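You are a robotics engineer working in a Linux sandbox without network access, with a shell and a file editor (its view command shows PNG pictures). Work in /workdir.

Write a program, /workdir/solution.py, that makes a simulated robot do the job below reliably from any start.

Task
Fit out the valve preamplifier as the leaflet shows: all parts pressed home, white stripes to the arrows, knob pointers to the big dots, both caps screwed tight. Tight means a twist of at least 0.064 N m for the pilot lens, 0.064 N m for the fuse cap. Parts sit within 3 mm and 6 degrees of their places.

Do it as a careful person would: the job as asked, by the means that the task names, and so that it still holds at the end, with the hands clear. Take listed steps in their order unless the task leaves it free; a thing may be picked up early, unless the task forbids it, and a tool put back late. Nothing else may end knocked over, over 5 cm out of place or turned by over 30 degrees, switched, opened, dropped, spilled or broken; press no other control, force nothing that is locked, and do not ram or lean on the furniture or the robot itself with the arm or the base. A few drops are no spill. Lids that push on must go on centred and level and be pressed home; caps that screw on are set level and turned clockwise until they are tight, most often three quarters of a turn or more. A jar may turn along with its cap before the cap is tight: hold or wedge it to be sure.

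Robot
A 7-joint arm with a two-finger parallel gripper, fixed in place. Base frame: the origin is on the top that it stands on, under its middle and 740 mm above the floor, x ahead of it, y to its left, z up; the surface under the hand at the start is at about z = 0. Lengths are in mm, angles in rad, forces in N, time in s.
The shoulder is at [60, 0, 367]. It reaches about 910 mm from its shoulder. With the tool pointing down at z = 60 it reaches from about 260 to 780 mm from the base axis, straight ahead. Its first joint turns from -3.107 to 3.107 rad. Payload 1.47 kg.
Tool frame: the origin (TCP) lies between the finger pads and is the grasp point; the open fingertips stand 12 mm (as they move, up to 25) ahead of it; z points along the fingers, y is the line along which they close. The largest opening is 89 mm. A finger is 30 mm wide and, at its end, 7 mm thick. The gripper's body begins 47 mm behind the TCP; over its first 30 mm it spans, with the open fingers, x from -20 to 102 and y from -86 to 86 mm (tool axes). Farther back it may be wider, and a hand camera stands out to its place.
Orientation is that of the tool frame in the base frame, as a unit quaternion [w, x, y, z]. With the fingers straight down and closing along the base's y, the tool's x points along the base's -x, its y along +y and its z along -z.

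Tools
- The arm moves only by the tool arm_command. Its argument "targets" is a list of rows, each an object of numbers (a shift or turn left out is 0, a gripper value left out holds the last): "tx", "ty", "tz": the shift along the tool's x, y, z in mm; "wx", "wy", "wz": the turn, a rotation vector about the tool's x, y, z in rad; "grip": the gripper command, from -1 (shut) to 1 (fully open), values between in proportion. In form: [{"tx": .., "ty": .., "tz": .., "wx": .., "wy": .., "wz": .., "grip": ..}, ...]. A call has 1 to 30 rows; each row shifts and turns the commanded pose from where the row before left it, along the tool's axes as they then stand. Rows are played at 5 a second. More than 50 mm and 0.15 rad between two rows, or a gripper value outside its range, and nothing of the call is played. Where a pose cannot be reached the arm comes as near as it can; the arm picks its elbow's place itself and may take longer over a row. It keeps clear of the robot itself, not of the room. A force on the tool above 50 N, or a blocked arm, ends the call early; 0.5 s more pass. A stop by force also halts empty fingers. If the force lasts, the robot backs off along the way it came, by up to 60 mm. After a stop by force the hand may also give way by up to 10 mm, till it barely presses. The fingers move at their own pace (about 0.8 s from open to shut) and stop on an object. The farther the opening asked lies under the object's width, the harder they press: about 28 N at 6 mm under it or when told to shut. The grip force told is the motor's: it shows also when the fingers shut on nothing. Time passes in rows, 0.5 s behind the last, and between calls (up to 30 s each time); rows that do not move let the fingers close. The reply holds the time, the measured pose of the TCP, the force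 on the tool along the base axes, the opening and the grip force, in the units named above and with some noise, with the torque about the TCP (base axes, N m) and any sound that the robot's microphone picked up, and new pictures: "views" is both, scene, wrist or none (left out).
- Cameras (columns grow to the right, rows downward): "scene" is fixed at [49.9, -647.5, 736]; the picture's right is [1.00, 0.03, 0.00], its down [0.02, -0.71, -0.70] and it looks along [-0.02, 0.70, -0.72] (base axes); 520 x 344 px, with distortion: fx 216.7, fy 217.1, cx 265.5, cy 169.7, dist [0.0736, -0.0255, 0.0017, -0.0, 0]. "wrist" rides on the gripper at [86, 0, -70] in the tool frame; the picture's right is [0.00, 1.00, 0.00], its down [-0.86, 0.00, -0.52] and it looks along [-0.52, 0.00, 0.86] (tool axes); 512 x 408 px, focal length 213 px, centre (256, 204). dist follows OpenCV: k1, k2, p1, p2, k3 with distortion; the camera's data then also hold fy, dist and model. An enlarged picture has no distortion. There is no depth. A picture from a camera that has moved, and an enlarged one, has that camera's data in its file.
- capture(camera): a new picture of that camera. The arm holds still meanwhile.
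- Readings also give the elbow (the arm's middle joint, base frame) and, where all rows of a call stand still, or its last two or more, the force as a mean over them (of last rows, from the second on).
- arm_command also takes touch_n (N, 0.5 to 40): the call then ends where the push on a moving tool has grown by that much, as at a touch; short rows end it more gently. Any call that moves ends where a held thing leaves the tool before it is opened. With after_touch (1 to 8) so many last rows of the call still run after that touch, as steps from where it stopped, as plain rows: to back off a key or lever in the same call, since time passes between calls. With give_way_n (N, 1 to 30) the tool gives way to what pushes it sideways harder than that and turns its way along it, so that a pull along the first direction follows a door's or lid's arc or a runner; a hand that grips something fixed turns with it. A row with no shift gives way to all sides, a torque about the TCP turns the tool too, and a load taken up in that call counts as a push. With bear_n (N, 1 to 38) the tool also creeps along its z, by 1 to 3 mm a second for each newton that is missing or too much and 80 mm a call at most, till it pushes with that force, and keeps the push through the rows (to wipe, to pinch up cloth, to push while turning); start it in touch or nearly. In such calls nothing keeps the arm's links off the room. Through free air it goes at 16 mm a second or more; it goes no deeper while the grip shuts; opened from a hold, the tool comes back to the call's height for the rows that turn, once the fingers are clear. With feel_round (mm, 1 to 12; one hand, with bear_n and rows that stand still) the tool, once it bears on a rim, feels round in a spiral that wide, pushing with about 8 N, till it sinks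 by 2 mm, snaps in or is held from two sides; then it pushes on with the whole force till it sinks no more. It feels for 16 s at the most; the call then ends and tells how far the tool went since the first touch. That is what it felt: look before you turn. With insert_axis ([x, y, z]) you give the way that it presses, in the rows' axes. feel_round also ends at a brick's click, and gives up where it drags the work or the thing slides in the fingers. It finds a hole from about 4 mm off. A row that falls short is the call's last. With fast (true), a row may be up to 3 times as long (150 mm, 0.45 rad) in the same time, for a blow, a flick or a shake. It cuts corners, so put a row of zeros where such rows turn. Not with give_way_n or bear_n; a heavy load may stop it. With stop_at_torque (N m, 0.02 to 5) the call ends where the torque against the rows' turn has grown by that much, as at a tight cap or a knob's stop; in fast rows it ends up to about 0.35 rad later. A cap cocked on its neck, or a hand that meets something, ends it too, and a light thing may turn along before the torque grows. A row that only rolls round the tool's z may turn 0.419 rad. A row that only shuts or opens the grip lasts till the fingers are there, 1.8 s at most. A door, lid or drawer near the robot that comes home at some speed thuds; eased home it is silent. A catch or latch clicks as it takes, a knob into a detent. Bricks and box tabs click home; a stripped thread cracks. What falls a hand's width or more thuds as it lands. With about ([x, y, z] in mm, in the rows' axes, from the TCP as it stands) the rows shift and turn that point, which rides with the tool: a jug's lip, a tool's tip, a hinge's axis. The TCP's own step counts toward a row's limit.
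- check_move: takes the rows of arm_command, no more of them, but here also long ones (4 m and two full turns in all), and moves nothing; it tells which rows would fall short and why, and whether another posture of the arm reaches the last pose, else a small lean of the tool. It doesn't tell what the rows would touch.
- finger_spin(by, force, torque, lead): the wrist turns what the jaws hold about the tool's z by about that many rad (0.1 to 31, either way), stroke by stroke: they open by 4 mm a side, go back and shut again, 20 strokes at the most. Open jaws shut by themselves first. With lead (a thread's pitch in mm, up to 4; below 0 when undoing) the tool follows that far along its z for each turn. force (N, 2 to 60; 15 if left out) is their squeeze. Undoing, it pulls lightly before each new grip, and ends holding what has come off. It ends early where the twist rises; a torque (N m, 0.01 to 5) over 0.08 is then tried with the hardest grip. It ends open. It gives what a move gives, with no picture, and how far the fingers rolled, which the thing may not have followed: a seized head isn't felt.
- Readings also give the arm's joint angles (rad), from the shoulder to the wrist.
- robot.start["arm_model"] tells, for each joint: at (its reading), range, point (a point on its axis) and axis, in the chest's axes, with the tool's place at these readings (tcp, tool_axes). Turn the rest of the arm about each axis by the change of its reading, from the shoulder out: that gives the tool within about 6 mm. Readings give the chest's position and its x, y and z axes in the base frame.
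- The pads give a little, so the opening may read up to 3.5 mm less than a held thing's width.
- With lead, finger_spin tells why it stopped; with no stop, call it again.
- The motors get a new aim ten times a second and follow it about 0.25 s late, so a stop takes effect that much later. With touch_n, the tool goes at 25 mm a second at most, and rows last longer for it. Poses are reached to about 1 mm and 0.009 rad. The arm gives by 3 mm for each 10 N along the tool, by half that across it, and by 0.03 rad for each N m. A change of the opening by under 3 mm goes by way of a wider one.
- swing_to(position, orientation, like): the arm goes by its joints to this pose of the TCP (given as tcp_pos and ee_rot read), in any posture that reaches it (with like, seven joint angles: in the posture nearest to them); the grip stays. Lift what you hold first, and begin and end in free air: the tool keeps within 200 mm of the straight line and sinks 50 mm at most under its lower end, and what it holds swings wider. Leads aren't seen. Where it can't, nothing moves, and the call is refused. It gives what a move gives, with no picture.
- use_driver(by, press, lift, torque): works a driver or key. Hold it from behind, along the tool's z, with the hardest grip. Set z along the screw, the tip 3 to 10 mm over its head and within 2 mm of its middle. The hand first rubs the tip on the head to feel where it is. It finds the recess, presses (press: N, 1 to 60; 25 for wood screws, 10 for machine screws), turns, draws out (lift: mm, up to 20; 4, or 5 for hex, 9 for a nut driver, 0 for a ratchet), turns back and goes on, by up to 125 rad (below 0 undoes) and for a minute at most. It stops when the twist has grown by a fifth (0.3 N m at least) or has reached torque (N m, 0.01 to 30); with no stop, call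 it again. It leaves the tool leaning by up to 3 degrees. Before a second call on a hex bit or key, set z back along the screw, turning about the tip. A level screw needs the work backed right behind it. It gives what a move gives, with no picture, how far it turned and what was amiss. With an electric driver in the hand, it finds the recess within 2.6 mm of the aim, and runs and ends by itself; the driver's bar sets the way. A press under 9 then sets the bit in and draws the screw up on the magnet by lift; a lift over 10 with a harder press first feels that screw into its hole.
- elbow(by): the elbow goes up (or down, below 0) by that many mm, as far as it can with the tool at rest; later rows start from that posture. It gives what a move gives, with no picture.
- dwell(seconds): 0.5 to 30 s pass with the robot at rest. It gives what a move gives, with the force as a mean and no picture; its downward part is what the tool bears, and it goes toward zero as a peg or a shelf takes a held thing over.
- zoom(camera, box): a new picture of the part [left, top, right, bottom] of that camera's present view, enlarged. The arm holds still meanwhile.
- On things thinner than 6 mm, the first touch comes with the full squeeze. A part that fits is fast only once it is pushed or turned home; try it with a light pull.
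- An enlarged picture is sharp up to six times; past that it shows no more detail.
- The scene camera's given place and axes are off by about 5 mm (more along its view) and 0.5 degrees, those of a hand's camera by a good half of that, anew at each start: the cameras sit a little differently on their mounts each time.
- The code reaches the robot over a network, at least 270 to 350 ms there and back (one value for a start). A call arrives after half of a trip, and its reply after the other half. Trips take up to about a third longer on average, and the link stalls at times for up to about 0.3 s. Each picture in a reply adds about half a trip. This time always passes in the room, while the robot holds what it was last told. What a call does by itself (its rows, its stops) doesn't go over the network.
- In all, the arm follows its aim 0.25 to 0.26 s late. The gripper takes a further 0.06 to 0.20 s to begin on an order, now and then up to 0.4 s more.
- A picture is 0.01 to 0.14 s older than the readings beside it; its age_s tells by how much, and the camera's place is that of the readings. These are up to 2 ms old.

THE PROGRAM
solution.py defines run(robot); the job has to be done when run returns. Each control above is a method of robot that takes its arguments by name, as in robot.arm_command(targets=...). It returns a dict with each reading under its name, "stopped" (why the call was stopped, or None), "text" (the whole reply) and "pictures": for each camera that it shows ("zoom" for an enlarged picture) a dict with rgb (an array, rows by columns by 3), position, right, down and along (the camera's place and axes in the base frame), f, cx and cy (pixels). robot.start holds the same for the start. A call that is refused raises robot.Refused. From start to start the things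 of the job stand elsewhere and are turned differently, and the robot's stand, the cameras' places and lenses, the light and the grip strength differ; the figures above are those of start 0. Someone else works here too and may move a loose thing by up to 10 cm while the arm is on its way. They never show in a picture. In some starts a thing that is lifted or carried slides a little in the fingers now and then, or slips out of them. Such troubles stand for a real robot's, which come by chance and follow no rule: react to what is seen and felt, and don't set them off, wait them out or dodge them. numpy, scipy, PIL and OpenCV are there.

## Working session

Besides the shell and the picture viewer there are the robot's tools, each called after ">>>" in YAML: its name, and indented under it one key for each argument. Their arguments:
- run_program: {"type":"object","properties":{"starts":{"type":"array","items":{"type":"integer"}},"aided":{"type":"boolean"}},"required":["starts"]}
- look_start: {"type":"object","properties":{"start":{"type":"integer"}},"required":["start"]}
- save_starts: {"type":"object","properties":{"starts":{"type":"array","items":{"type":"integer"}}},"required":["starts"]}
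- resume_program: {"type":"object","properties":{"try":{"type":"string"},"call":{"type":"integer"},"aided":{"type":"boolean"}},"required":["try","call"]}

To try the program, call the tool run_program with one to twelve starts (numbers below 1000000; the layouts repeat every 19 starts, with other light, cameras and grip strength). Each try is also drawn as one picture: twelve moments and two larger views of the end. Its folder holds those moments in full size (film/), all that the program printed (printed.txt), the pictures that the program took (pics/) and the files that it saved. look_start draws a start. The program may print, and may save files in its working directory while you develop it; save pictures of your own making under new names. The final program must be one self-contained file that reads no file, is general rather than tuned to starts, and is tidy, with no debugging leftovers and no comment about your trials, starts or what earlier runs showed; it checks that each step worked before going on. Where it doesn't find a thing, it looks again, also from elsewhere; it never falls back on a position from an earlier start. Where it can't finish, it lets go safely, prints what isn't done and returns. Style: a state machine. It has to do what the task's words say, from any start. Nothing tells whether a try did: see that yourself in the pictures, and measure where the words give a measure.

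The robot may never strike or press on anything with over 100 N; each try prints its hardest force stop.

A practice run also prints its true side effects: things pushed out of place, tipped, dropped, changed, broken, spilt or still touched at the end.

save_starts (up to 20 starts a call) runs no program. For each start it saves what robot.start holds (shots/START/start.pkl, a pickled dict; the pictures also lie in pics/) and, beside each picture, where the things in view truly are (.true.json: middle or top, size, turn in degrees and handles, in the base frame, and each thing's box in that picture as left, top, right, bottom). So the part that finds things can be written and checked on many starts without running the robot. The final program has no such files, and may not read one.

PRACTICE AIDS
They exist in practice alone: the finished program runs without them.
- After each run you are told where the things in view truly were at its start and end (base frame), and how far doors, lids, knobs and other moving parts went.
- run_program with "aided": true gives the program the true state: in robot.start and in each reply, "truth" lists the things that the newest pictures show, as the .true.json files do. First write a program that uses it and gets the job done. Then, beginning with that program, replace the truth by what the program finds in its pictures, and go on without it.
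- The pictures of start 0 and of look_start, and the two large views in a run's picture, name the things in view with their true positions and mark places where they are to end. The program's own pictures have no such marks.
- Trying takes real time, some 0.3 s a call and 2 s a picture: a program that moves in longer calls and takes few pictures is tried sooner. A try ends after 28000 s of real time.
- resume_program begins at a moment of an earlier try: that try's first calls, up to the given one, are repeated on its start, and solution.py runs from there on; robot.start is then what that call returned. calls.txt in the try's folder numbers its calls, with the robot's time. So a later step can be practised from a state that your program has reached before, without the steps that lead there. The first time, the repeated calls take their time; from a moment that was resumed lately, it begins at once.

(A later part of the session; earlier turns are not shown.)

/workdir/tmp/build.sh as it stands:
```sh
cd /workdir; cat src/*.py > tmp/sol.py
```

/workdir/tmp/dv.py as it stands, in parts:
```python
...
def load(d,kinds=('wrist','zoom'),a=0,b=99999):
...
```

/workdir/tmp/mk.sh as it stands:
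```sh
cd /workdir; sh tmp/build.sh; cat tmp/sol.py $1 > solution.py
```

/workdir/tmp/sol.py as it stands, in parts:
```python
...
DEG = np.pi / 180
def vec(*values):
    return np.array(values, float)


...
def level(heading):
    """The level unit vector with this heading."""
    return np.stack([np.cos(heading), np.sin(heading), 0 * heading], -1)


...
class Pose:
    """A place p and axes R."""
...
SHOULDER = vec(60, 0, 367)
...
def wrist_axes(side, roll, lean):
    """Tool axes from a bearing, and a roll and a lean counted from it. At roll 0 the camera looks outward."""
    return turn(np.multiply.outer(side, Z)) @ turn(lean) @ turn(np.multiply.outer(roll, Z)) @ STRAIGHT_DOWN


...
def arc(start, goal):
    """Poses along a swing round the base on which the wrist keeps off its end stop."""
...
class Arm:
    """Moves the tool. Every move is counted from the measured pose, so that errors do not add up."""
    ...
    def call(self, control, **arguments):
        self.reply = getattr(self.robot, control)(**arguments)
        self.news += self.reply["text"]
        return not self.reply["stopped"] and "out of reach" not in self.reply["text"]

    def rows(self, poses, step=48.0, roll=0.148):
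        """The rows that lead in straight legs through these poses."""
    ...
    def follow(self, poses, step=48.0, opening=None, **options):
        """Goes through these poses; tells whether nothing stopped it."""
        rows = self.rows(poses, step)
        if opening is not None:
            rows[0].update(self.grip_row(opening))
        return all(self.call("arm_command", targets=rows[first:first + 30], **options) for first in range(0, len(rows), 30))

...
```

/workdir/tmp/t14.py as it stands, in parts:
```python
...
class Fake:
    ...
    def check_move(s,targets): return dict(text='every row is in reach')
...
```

```bash
cd /workdir && cat > tmp/e6.py <<'E'


def run(robot):
    arm=Arm(robot); print(robot.start['text'])
    p=arm.pose
    for roll in (40,100,180):
        g=Pose([564,115,164],wrist_axes(0.2,roll*DEG,0*Z)); poses=arc(p,g)
        some = [poses[k] for k in np.unique(np.linspace(len(poses) - 1, 0, 28).round().astype(int))]
        print(robot.check_move(targets=arm.rows(some, 4000.0, 3.0))["text"][:700])
    print([ (j['range']) for j in robot.start['arm_model']['joints']] if 'arm_model' in robot.start else list(robot.start))
E
sh tmp/mk.sh tmp/e6.py; sed -n '138,146p' runs/015_start38/calls.txt; python3 -c "
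import pickle;d=pickle.load(open('shots/0/start.pkl','rb'));print(d['arm_model']); print(list(d))"
```

```text
138 206.3 s zoom
139 207.3 s check_move
140 212.7 s arm_command
141 213.1 s zoom
142 214.0 s check_move
143 216.9 s arm_command
144 217.2 s zoom
145 218.3 s check_move
146 218.7 s check_move
{'at': [-0.52604, -0.02793, 0.03456, 1.96838, 0.00105, 1.20114, 2.64993], 'range': [[-3.05433, 3.05433], [-2.02458, 2.05949], [-3.05433, 3.05433], [-0.05236, 3.15905], [-3.05433, 3.05433], [-1.65806, 3.10669], [-3.05433, 3.05433]], 'point': [[60.0, 0.0, 0.0], [60.0, 0.0, 0.0], [52.9, 4.1, 292.9], [99.2, -20.7, 294.4], [405.4, -184.6, 242.9], [405.4, -184.6, 242.9], [472.4, -220.5, 145.9]], 'axis': [[0.0, 0.0, 1.0], [0.5021, 0.8648, 0.0], [-0.0242, 0.014, 0.9996], [0.4719, 0.8816, -0.001], [0.8219, -0.4404, -0.3613], [0.4723, 0.8815, 0.0], [-0.0001, 0.0, -1.0]], 'slides': [False, False, False, False, False, False, False], 'tcp': [472.4, -220.5, -3.9], 'tool_axes': [[-1.0, 0.0002, 0.0001], [0.0002, 1.0, 0.0], [-0.0001, 0.0, -1.0]]}
['stopped', 'text', 't', 'tcp_pos', 'ee_rot', 'ft_force', 'moment', 'width', 'grip_force', 'joint angles', 'elbow', 'chest position', 'chest axes', 'pictures', 'arm_model']
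```

>>> resume_program:
  try: "015_start38"
  call: 143

```text
start 38: the program crashed; ended at 219 s after 3 calls; force stops 0; side effects: none; picture: runs/016_start38/film.png
truly, at the start (base frame, mm): preamplifier chassis middle [437.0, 162.0, 56.0], turned 137.0 degrees; short glass valve middle [801.0, 371.0, 15.0], turned -37.0 degrees; short glass valve middle [491.0, 317.0, 15.0], turned 47.0 degrees; short glass valve middle [712.0, 89.0, 39.0], turned 74.0 degrees; tall glass valve middle [854.0, 275.0, 19.0], turned 178.0 degrees; tall glass valve middle [795.0, 200.0, 18.0], turned 0.0 degrees; rectifier glass valve middle [648.0, 70.0, 47.0], turned -49.0 degrees; input transformer middle [741.0, 426.0, 18.0], turned -50.0 degrees; output transformer middle [438.0, 375.0, 35.0], turned 67.0 degrees; valve shield middle [576.0, -30.0, 43.0], turned -89.0 degrees; valve shield middle [309.0, -283.0, 43.0], turned -78.0 degrees; valve shield middle [67.0, -170.0, 43.0], turned -156.0 degrees; pointer knob middle [413.0, -121.0, 10.0], turned 43.0 degrees; pointer knob middle [327.0, -31.0, 10.0], turned 176.0 degrees; pointer knob middle [335.0, -218.0, 10.0], turned -42.0 degrees; pointer knob middle [421.0, -188.0, 10.0], turned 96.0 degrees
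truly, at the end (base frame, mm): preamplifier chassis middle [437.0, 162.0, 56.0], turned 137.0 degrees; short glass valve middle [801.0, 371.0, 15.0], turned -37.0 degrees; short glass valve middle [491.0, 317.0, 15.0], turned 47.0 degrees; short glass valve middle [712.0, 89.0, 39.0], turned 74.0 degrees; tall glass valve middle [854.0, 275.0, 19.0], turned 178.0 degrees; tall glass valve middle [795.0, 200.0, 18.0], turned 0.0 degrees; rectifier glass valve middle [648.0, 70.0, 47.0], turned -49.0 degrees; input transformer middle [741.0, 426.0, 18.0], turned -50.0 degrees; output transformer middle [438.0, 375.0, 35.0], turned 67.0 degrees; valve shield middle [576.0, -30.0, 43.0], turned -89.0 degrees; valve shield middle [309.0, -283.0, 43.0], turned -78.0 degrees; valve shield middle [67.0, -170.0, 43.0], turned -156.0 degrees; pointer knob middle [413.0, -121.0, 10.0], turned 43.0 degrees; pointer knob middle [327.0, -31.0, 10.0], turned 176.0 degrees; pointer knob middle [335.0, -218.0, 10.0], turned -42.0 degrees; fuse cap middle [360.0, -79.0, 12.0], turned 25.0 degrees
t: 217.8
tcp_pos: [563.9, 113.1, 164.4]
ee_rot: [0.081, -0.628, 0.759, -0.155]
ft_force: [-0.6, 0.2, 0.3]
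moment: [0.04, 0.0, 0.02]
width: 88.8
grip_force: 0.1
joint angles: [2.883, -0.82, -2.203, 1.789, 1.911, -0.955, -0.11]
elbow: [298.9, -16.6, 542.8]
joints allow a turn about the tool's z of: [3.142, -2.967]
chest position: [0.1, -0.0, 366.9]
chest axes: [[1.0, 0.0, 0.0], [0.0, 1.0, 0.0], [0.0, 0.0, 1.0]]
every row is in reach
every row is in reach
every row is in reach
Traceback (most recent call last):
  File "solution.py", line 1295, in run
    print([ (j['range']) for j in robot.start['arm_model']['joints']] if 'arm_model' in robot.start else list(robot.start))
                                  ~~~~~~~~~~~~~~~~~~~~~~~~^^^^^^^^^^
KeyError: 'joints'
```

```bash
cd /workdir && cat > tmp/e6.py <<'E'


def run(robot):
    arm=Arm(robot)
    def J(tag): print(tag,arm.reply['t'],np.round(arm.reply['joint angles'],2),np.round(arm.reply['elbow']),arm.reply['stopped'] or '', 'OOR' if 'out of reach' in arm.reply['text'] else '')
    def go(r,side,z,roll,lean,tag=''):
        g=Pose(SHOULDER*vec(1,1,0)+r*level(side*DEG)+z*Z,wrist_axes(side*DEG,roll*DEG,vec(lean[0],-lean[1],0)*DEG)); arm.follow(arc(arm.pose,g)); J(f'r{r} s{side} z{z} roll{roll} side/out{lean}')
    home=lambda: go(420,0,330,180,(0,0))
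    home()
    for a in [(450,10,200,100,(45,0)),(450,10,200,180,(0,45)),(450,10,200,130,(30,35)),(700,20,200,180,(0,45)),(700,20,200,130,(30,35)),(650,20,200,90,(45,10)),(160,-80,200,180,(0,-25)),(250,-30,200,90,(40,0)),(300,0,200,220,(-30,35)),(500,0,200,180,(0,-45))]:
        go(*a); home()
    arm.call('elbow',by=200); J('elbow')
    go(300,0,200,140,(30,35)); go(300,0,200,220,(-30,35)); go(200,0,200,170,(0,-20)); go(200,-30,200,60,(20,0)); home()
    arm.call('elbow',by=200); J('elbow')
    arm.call('swing_to',position=arm.reply['tcp_pos'],orientation=arm.reply['ee_rot'],like=[0,-0.2,0,1.8,0,1.2,0]); J('swing')
E
sh tmp/mk.sh tmp/e6.py
```

```text
(no output)
```

>>> run_program:
  starts: [8]

```text
start 8: the program ran to its end; ended at 97 s after 29 calls; force stops 3, the hardest at 65 N; side effects: none; picture: runs/017_start8/film.png
truly, at the start (base frame, mm): preamplifier chassis middle [462.0, -146.0, 56.0], turned -135.0 degrees; short glass valve middle [445.0, 183.0, 39.0], turned -122.0 degrees; short glass valve middle [167.0, 209.0, 18.0], turned 54.0 degrees; short glass valve middle [278.0, -98.0, 39.0], turned 118.0 degrees; tall glass valve middle [352.0, 3.0, 19.0], turned 100.0 degrees; tall glass valve middle [209.0, -10.0, 19.0], turned -171.0 degrees; rectifier glass valve middle [249.0, -213.0, 47.0], turned -133.0 degrees; input transformer middle [366.0, 236.0, 35.0], turned 129.0 degrees; output transformer middle [399.0, 43.0, 35.0], turned 146.0 degrees; valve shield middle [796.0, -231.0, 43.0], turned 19.0 degrees; valve shield middle [699.0, -412.0, 43.0], turned 118.0 degrees; valve shield middle [673.0, -146.0, 43.0], turned -10.0 degrees; pointer knob middle [603.0, -195.0, 10.0], turned 124.0 degrees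; pointer knob middle [742.0, -194.0, 10.0], turned 81.0 degrees; pointer knob middle [722.0, -94.0, 10.0], turned -123.0 degrees; pointer knob middle [621.0, -267.0, 10.0], turned -112.0 degrees
truly, at the end (base frame, mm): preamplifier chassis middle [462.0, -146.0, 56.0], turned -135.0 degrees; cartridge fuse middle [495.0, -396.0, 16.0], turned 136.0 degrees; short glass valve middle [445.0, 183.0, 39.0], turned -122.0 degrees; short glass valve middle [167.0, 209.0, 18.0], turned 54.0 degrees; short glass valve middle [278.0, -98.0, 39.0], turned 118.0 degrees; tall glass valve middle [352.0, 3.0, 19.0], turned 100.0 degrees; tall glass valve middle [209.0, -10.0, 19.0], turned -171.0 degrees; rectifier glass valve middle [249.0, -213.0, 47.0], turned -133.0 degrees; input transformer middle [366.0, 236.0, 35.0], turned 129.0 degrees; output transformer middle [399.0, 43.0, 35.0], turned 146.0 degrees; valve shield middle [796.0, -231.0, 43.0], turned 19.0 degrees; valve shield middle [699.0, -412.0, 43.0], turned 118.0 degrees; valve shield middle [673.0, -146.0, 43.0], turned -10.0 degrees; pointer knob middle [603.0, -195.0, 10.0], turned 124.0 degrees; pointer knob middle [742.0, -194.0, 10.0], turned 81.0 degrees; pointer knob middle [621.0, -267.0, 10.0], turned -112.0 degrees
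 from after the stop); the commanded pose is now the measured one 
r420 s0 z330 roll180 side/out(0, 0) 31.3 [ 0.47 -0.17 -0.44  2.19 -0.08  1.11  0.06] [ 68. -20. 665.]  
r700 s20 z200 roll130 side/out(30, 35) 34.3 [ 0.34  0.55 -0.15  1.78  1.16  0.61 -0.23] [248.  62. 590.] stopped in row 10: the force on the tool passed its limit at 50 N (the readings are from after the stop); the commanded pose is now the measured one 
r420 s0 z330 roll180 side/out(0, 0) 37.1 [ 0.43 -0.18 -0.41  2.21 -0.08  1.09  0.06] [ 67. -18. 663.]  
r650 s20 z200 roll90 side/out(45, 10) 41.3 [ 0.28  0.77 -0.26  1.43  1.06  1.24  0.78] [294.  52. 543.] stopped in row 15: the force on the tool passed its limit at 50 N (the readings are from after the stop); the commanded pose is now the measured one 
r420 s0 z330 roll180 side/out(0, 0) 45.2 [ 0.42 -0.16 -0.4   2.2  -0.07  1.1   0.05] [ 66. -19. 664.]  
r160 s-80 z200 roll180 side/out(0, -25) 49.1 [-0.58 -0.77 -0.88  2.86 -0.48  1.35  0.46] [-114.   64.  605.]  
r420 s0 z330 roll180 side/out(0, 0) 53.8 [ 0.42 -0.17 -0.4   2.2  -0.08  1.11  0.06] [ 66. -20. 663.]  
r250 s-30 z200 roll90 side/out(40, 0) 59.6 [-0.14 -0.42 -0.92  2.82  0.37  0.94  0.86] [-34. -27. 649.]  
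r420 s0 z330 roll180 side/out(0, 0) 64.5 [ 0.44 -0.18 -0.42  2.21 -0.08  1.09  0.07] [ 62. -23. 663.]  
r300 s0 z200 roll220 side/out(-30, 35) 67.6 [ 0.2  -0.5   0.12  3.05 -1.42  0.61  0.86] [-32. -15. 652.]  
r420 s0 z330 roll180 side/out(0, 0) 70.7 [ 0.44 -0.18 -0.41  2.21 -0.08  1.1   0.07] [ 59. -20. 666.]  
r500 s0 z200 roll180 side/out(0, -45) 72.8 [ 0.18  0.99 -0.35  0.99  0.21  1.97 -0.13] [327.  32. 484.]  
r420 s0 z330 roll180 side/out(0, 0) 75.0 [ 0.49 -0.17 -0.46  2.2  -0.08  1.1   0.07] [ 69. -24. 661.]  
elbow 76.1 [ 0.49 -0.17 -0.46  2.19 -0.08  1.11  0.06] [ 69. -24. 663.]  OOR
r300 s0 z200 roll140 side/out(30, 35) 79.2 [ 0.51 -0.81 -1.06  3.16  0.52  0.13 -0.3 ] [ -88. -134.  589.]  
r300 s0 z200 roll220 side/out(-30, 35) 80.4 [ 0.51 -0.8  -1.05  3.16  0.52  0.13 -0.3 ] [ -87. -137.  589.]  OOR
r200 s0 z200 roll170 side/out(0, -20) 83.7 [ 0.08 -0.45 -0.08  2.83 -0.04  1.11  0.21] [-21. -11. 651.]  
r200 s-30 z200 roll60 side/out(20, 0) 89.0 [-0.7  -0.77 -0.18  3.07  0.24  0.96  1.64] [-75. 101. 612.]  
r420 s0 z330 roll180 side/out(0, 0) 94.4 [ 0.06 -0.16 -0.05  2.2  -0.01  1.1   0.01] [ 63.   0. 666.]  
elbow 95.6 [ 0.06 -0.16 -0.05  2.2  -0.01  1.1   0.01] [ 63.   0. 666.]  OOR
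swing 96.8 [ 0.06 -0.16 -0.05  2.2  -0.01  1.1   0.01] [ 63.   0. 666.]
```

```bash
cd /workdir && ls && wc -l src/*
```

```text
pics
runs
shots
solution.py
src
start0
tmp
  104 src/00_head.py
  126 src/10_arm.py
  117 src/15_solids.py
  199 src/20_vision.py
  197 src/25_fixtures.py
  143 src/30_parts.py
  167 src/35_finding.py
  129 src/45_workplace.py
  103 src/60_pilot.py
 1285 total
```

```bash
cd /workdir && cat src/00_head.py src/10_arm.py src/15_solids.py
```

```text
"""Fits out the valve preamplifier in the order of its leaflet.

Lengths are in mm, angles in rad, forces in N; places are in the base frame
unless a name says otherwise.
"""
from copy import copy
from dataclasses import dataclass, replace
from enum import Enum, auto
from functools import lru_cache
from itertools import product

import cv2
import numpy as np
from scipy import ndimage
from scipy.spatial.transform import Rotation

cv2.setNumThreads(1)

# ------------------------------------------------------------------ geometry

X, Y, Z = np.eye(3)
DEG = np.pi / 180


def vec(*values):
    return np.array(values, float)


def norm(v):
    return np.linalg.norm(v, axis=-1)


def unit(v):
    return v / np.maximum(norm(v), 1e-9)[..., None]


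def wrap(angle):
    return (angle + np.pi) % (2 * np.pi) - np.pi


def turn(rotvec):
    return Rotation.from_rotvec(rotvec).as_matrix()


def rotvec_of(matrix):
    return Rotation.from_matrix(matrix).as_rotvec()


def heading_of(v):
    return np.arctan2(v[..., 1], v[..., 0])


def level(heading):
    """The level unit vector with this heading."""
    return np.stack([np.cos(heading), np.sin(heading), 0 * heading], -1)


def angle_between(a, b):
    return np.arccos(np.clip(np.sum(unit(a) * unit(b), -1), -1, 1))


def axes_from(z, x):
    """Axes whose z is given and whose x is as near as can be to the one given."""
    z = unit(z)
    x = x - z * (x @ z)
    x = unit(x if norm(x) > 1e-6 else np.cross(z, Y if abs(z[1]) < 0.9 else X))
    return np.column_stack([x, np.cross(z, x), z])


class Pose:
    """A place p and axes R."""

    def __init__(self, p=(0, 0, 0), R=None):
        self.p = np.array(p, float)
        self.R = np.eye(3) if R is None else np.array(R, float)

    def __matmul__(self, other):
        return Pose(self.p + self.R @ other.p, self.R @ other.R)

    def inverse(self):
        return Pose(-self.R.T @ self.p, self.R.T)

    def out(self, points):
        return np.asarray(points) @ self.R.T + self.p

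    def into(self, points):
        return (np.asarray(points) - self.p) @ self.R

    def shifted(self, by):
        return Pose(self.p + by, self.R)

    def nudged(self, step):
        """Shifted by step[:3] and turned in place by the rotation vector step[3:]."""
        return Pose(self.p + step[:3], turn(step[3:]) @ self.R)

    def blend(self, other, share):
        return self.nudged(share * np.r_[other.p - self.p, rotvec_of(other.R @ self.R.T)])

    def gap(self, other):
        return norm(other.p - self.p), norm(rotvec_of(other.R @ self.R.T))


def upright(p, heading=0.0):
    return Pose(p, turn(Z * heading))


# ----------------------------------------------------------------------- arm

SHOULDER = vec(60, 0, 367)
FULL_OPENING = 88.8
LENS_PLACE = vec(86, 0, -70)
LENS_AXES = np.array([[0, 1, 0], [-0.8564, 0, -0.5164], [-0.5164, 0, 0.8564]]).T
STRAIGHT_DOWN = np.diag([-1.0, 1, -1])


def bearing(p):
    return heading_of(p - SHOULDER)


def stretch(p):
    return norm((p - SHOULDER)[..., :2])


def wrist_axes(side, roll, lean):
    """Tool axes from a bearing, and a roll and a lean counted from it. At roll 0 the camera looks outward."""
    return turn(np.multiply.outer(side, Z)) @ turn(lean) @ turn(np.multiply.outer(roll, Z)) @ STRAIGHT_DOWN


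def wrist_parts(p, R):
    """The roll and the lean of these tool axes at this place."""
    axes = turn(np.multiply.outer(-bearing(p), Z)) @ R
    lean = unit(np.cross(-Z, axes[..., 2])) * angle_between(-Z, axes[..., 2])[..., None]
    return heading_of(-(turn(-lean) @ axes)[..., 0]) % (2 * np.pi), lean


def stretch_room(p, R):
    """How far the arm is from being stretched out, from being folded up, and its wrist from its base."""
    back = SHOULDER - p + 247 * R[..., 2]
    along = np.sum(back * R[..., 2], -1)
    span = np.hypot(along, np.sqrt(np.maximum(np.sum(back * back, -1) - along ** 2, 0)) - 76)
    return np.stack([645 - span, span - 135, norm(back[..., :2]) - 170])


def strain(p, R):
    """How awkward these poses are for the arm: from 0, to infinite where it cannot take them."""
    roll, lean = wrist_parts(p, R)
    room = np.r_[stretch_room(p, R) / 50, [(np.pi - np.abs(roll - np.pi) - 0.55) / 0.5, (1.15 - norm(lean)) / 0.8]]
    return np.where(room.min(0) > 0, np.sum((1 - np.minimum(room, 1)) ** 2, 0), np.inf)


def arc(start, goal):
    """Poses along a swing round the base on which the wrist keeps off its end stop."""
    def spread(pose):
        roll, lean = wrist_parts(pose.p, pose.R)
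        return np.r_[stretch(pose.p), bearing(pose.p), pose.p[2], roll, lean]

    first, last = spread(start), spread(goal)
    change = np.abs(last - first)
    way = np.hypot(norm(change[[0, 2]]), change[1] * max(first[0], last[0]))
    count = int(max(way / 46, (abs(last[1] + last[3] - first[1] - first[3]) + norm(change[4:])) / 0.14)) + 1
    return [Pose(SHOULDER * vec(1, 1, 0) + radius * level(side) + z * Z, wrist_axes(side, roll, lean))
            for radius, side, z, roll, *lean in np.linspace(first, last, count + 1)[1:]]


class Arm:
    """Moves the tool. Every move is counted from the measured pose, so that errors do not add up."""

    def __init__(self, robot):
        self.robot = robot
        self.reply = robot.start
        self.news = ""

    @property
    def pose(self):
        w, x, y, z = self.reply["ee_rot"]
        return Pose(self.reply["tcp_pos"], Rotation.from_quat([x, y, z, w]).as_matrix())

    @property
    def force(self):
        return np.array(self.reply["ft_force"], float)

    @property
    def width(self):
        return float(self.reply["width"])

    def call(self, control, **arguments):
        self.reply = getattr(self.robot, control)(**arguments)
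        self.news += self.reply["text"]
        return not self.reply["stopped"] and "out of reach" not in self.reply["text"]

    def rows(self, poses, step=48.0, roll=0.148):
        """The rows that lead in straight legs through these poses."""
        rows, at = [], self.pose
        for goal in poses:
            shift, angle = at.gap(goal)
            count = max(int(np.ceil(max(shift / step, angle / roll))), 1)
            for here in [at.blend(goal, (k + 1) / count) for k in range(count)]:
                move = at.inverse() @ here
                rows.append(dict(zip(("tx", "ty", "tz", "wx", "wy", "wz"), map(float, np.r_[move.p, rotvec_of(move.R)]))))
                at = here
        return rows

    def follow(self, poses, step=48.0, opening=None, **options):
        """Goes through these poses; tells whether nothing stopped it."""
        rows = self.rows(poses, step)
        if opening is not None:
            rows[0].update(self.grip_row(opening))
        return all(self.call("arm_command", targets=rows[first:first + 30], **options) for first in range(0, len(rows), 30))

    def shift(self, by, step=48.0, **options):
        return self.follow([self.pose.shifted(by)], step, **options)

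    def close_in(self, goal, way, stations, step=10.0, **options):
        """Nears a pose from along this way, halting at these distances to put its course right."""
        return all(self.follow([goal.shifted(way * distance)], step, **options) for distance in stations)

    @staticmethod
    def grip_row(opening):
        return {"grip": float(np.clip(2 * opening / FULL_OPENING - 1, -1, 1))}

    def grip(self, opening):
        self.call("arm_command", targets=[self.grip_row(opening)])

    def can_follow(self, poses):
        """Asks the robot whether these poses, which lie close together, are in reach one after the other."""
        some = [poses[k] for k in np.unique(np.linspace(len(poses) - 1, 0, 28).round().astype(int))]
        try:
            return "every row is in reach" in self.robot.check_move(targets=self.rows(some, 4000.0, 3.0))["text"]
        except self.robot.Refused:
            return False


# -------------------------------------------------------------------- solids

class Box:
    def __init__(self, low, high, pose=Pose()):
        self.half = np.abs(np.subtract(high, low)) / 2
        self.pose = pose @ Pose(np.add(low, high) / 2)
        self.bound = norm(self.half)

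    def distance(self, points):
        over = np.abs(self.pose.into(points)) - self.half
        return norm(np.maximum(over, 0)) + np.minimum(over.max(-1), 0)

    def entry(self, eye, rays):
        """How many times its length each ray from the eye goes before it enters; infinite where it misses."""
        start, ways = self.pose.into(eye), np.moveaxis(rays @ self.pose.R, -1, 0) + 1e-9
        return first_inside([((-half - at) / way, (half - at) / way) for half, at, way in zip(self.half, start, ways)])

    def skin(self, spacing):
        """Points all over its faces."""
        lines = [np.linspace(-h, h, int(np.ceil(2 * h / spacing)) + 1) for h in self.half]
        grid = np.stack(np.meshgrid(*lines), -1).reshape(-1, 3)
        return self.pose.out(grid[np.any(np.abs(grid) > self.half - 1e-6, -1)])


class Cylinder:
    def __init__(self, radius, low, high, pose=Pose()):
        self.radius, self.half = radius, (high - low) / 2
        self.pose = pose @ Pose(Z * (low + high) / 2)
        self.bound = np.hypot(radius, self.half)

    def distance(self, points):
        local = self.pose.into(points)
        out, up = np.hypot(local[..., 0], local[..., 1]) - self.radius, np.abs(local[..., 2]) - self.half
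        return np.hypot(np.maximum(out, 0), np.maximum(up, 0)) + np.minimum(np.maximum(out, up), 0)

    def entry(self, eye, rays):
        (x, y, z), (dx, dy, dz) = self.pose.into(eye), np.moveaxis(rays @ self.pose.R, -1, 0) + 1e-9
        flat = dx * dx + dy * dy
        nearest = -(x * dx + y * dy) / flat
        half = np.sqrt(np.maximum(nearest ** 2 - (x * x + y * y - (self.radius - 0.3) ** 2) / flat, 0))
        return first_inside([(nearest - half, nearest + half), ((-self.half - z) / dz, (self.half - z) / dz)])

    def skin(self, spacing):
        around = level(np.linspace(0, 2 * np.pi, int(2 * np.pi * self.radius / spacing) + 4, endpoint=False))
        heights = np.linspace(-self.half, self.half, int(2 * self.half / spacing) + 2)
        return self.pose.out((self.radius * around + heights[:, None, None] * Z).reshape(-1, 3))


def first_inside(spans):
    first = np.max([np.minimum(*span) for span in spans], 0)
    return np.where((first > 0) & (first < np.min([np.maximum(*span) for span in spans], 0)), first, np.inf)


def first_entry(eye, rays, solids):
    return np.min([solid.entry(eye, rays) for solid in solids] + [np.full(rays.shape[:-1], np.inf)], 0)


def hidden(points, eye, solids):
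    return first_entry(eye, points - eye, solids) < 0.996


def fingertip(opening):
    """How far the fingertips stand ahead of the TCP."""
    return np.sqrt(55 ** 2 - (opening / 2 - 9) ** 2) - 29.9


def finger_solids(opening):
    tip, gap = fingertip(opening), opening / 2
    pieces = [(16, 0, 7, 0, 39), (8, 7, 14, 8, 45), (14, 0, 18, 39, 56), (12, 0, 32, 52, 70), (7, 15, 48, 61, 92)]
    return [Box((-wide, side * (gap + inner), tip - back), (wide, side * (gap + outer), tip - front))
            for wide, inner, outer, front, back in pieces for side in (-1, 1)]


PALM = Box((-26, -50, -80), (26, 50, -44))
CAMERA_BODY = Box((-15, -15, -15), (15, 15, 15), Pose((90, 0, -78), LENS_AXES))
HAND_BODY = [PALM, CAMERA_BODY, Box((-36, -53, -150), (36, 53, -80)), Box((-59, -20, -120), (-33, 20, -75)),
             Box((34, -8, -126), (80, 8, -84)), Cylinder(58, -300, -150)]


@lru_cache(None)
def hand_points(*openings):
    """Points all over the hand, with the fingers at each of these openings."""
    fingers = [solid.skin(8 if k < 4 else 15) for opening in openings for k, solid in enumerate(finger_solids(opening))]
    return np.concatenate(fingers + [solid.skin(15 if solid.bound < 70 else 26) for solid in HAND_BODY])


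class Relief:
    """How high things stand on a square of the bench, with several margins round them."""

    def __init__(self, solids, middle, half, cell, margins):
        self.corner, self.cell, self.margins = np.float32([middle[0] - half, middle[1] - half]), cell, margins
        self.count = int(2 * half / cell)
        heights = np.zeros((self.count, self.count), np.float32)
        for skin in sorted((solid.skin(999 if isinstance(solid, Box) else 8) for solid in solids), key=lambda skin: skin[:, 2].max()):
            corners = np.round(16 * ((skin[:, :2] - self.corner) / cell - 0.5)).astype(np.int32)
            cv2.fillConvexPoly(heights, cv2.convexHull(corners), float(skin[:, 2].max()), shift=4)
        discs = [cv2.getStructuringElement(cv2.MORPH_ELLIPSE, (2 * int(margin / cell) + 1,) * 2) for margin in margins]
        self.layers = [(cv2.dilate(heights, disc) + margin).ravel() for disc, margin in zip(discs, margins)]

    def cells(self, x, y):
        column, row = (np.clip((along - corner) / self.cell, 0, self.count - 1).astype(np.int32) for along, corner in zip((x, y), self.corner))
        return row * self.count + column

    def height(self, points):
        return self.layers[0][self.cells(points[..., 0], points[..., 1])]

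    def clearance(self, points, p, R):
        """For each pose, the widest margin that all these points of the tool keep; 0 where they keep none."""
        found = np.zeros(len(p))
        for some in np.array_split(np.arange(len(p)), len(p) // 200 + 1):
            x, y, z = (np.float32(R[some]) @ np.float32(points.T) + np.float32(p[some, :, None])).transpose(1, 0, 2)
            cells = self.cells(x, y)
            for layer, margin in zip(self.layers, self.margins):
                found[some[np.all(z > layer[cells], 1)]] = margin
        return found
```

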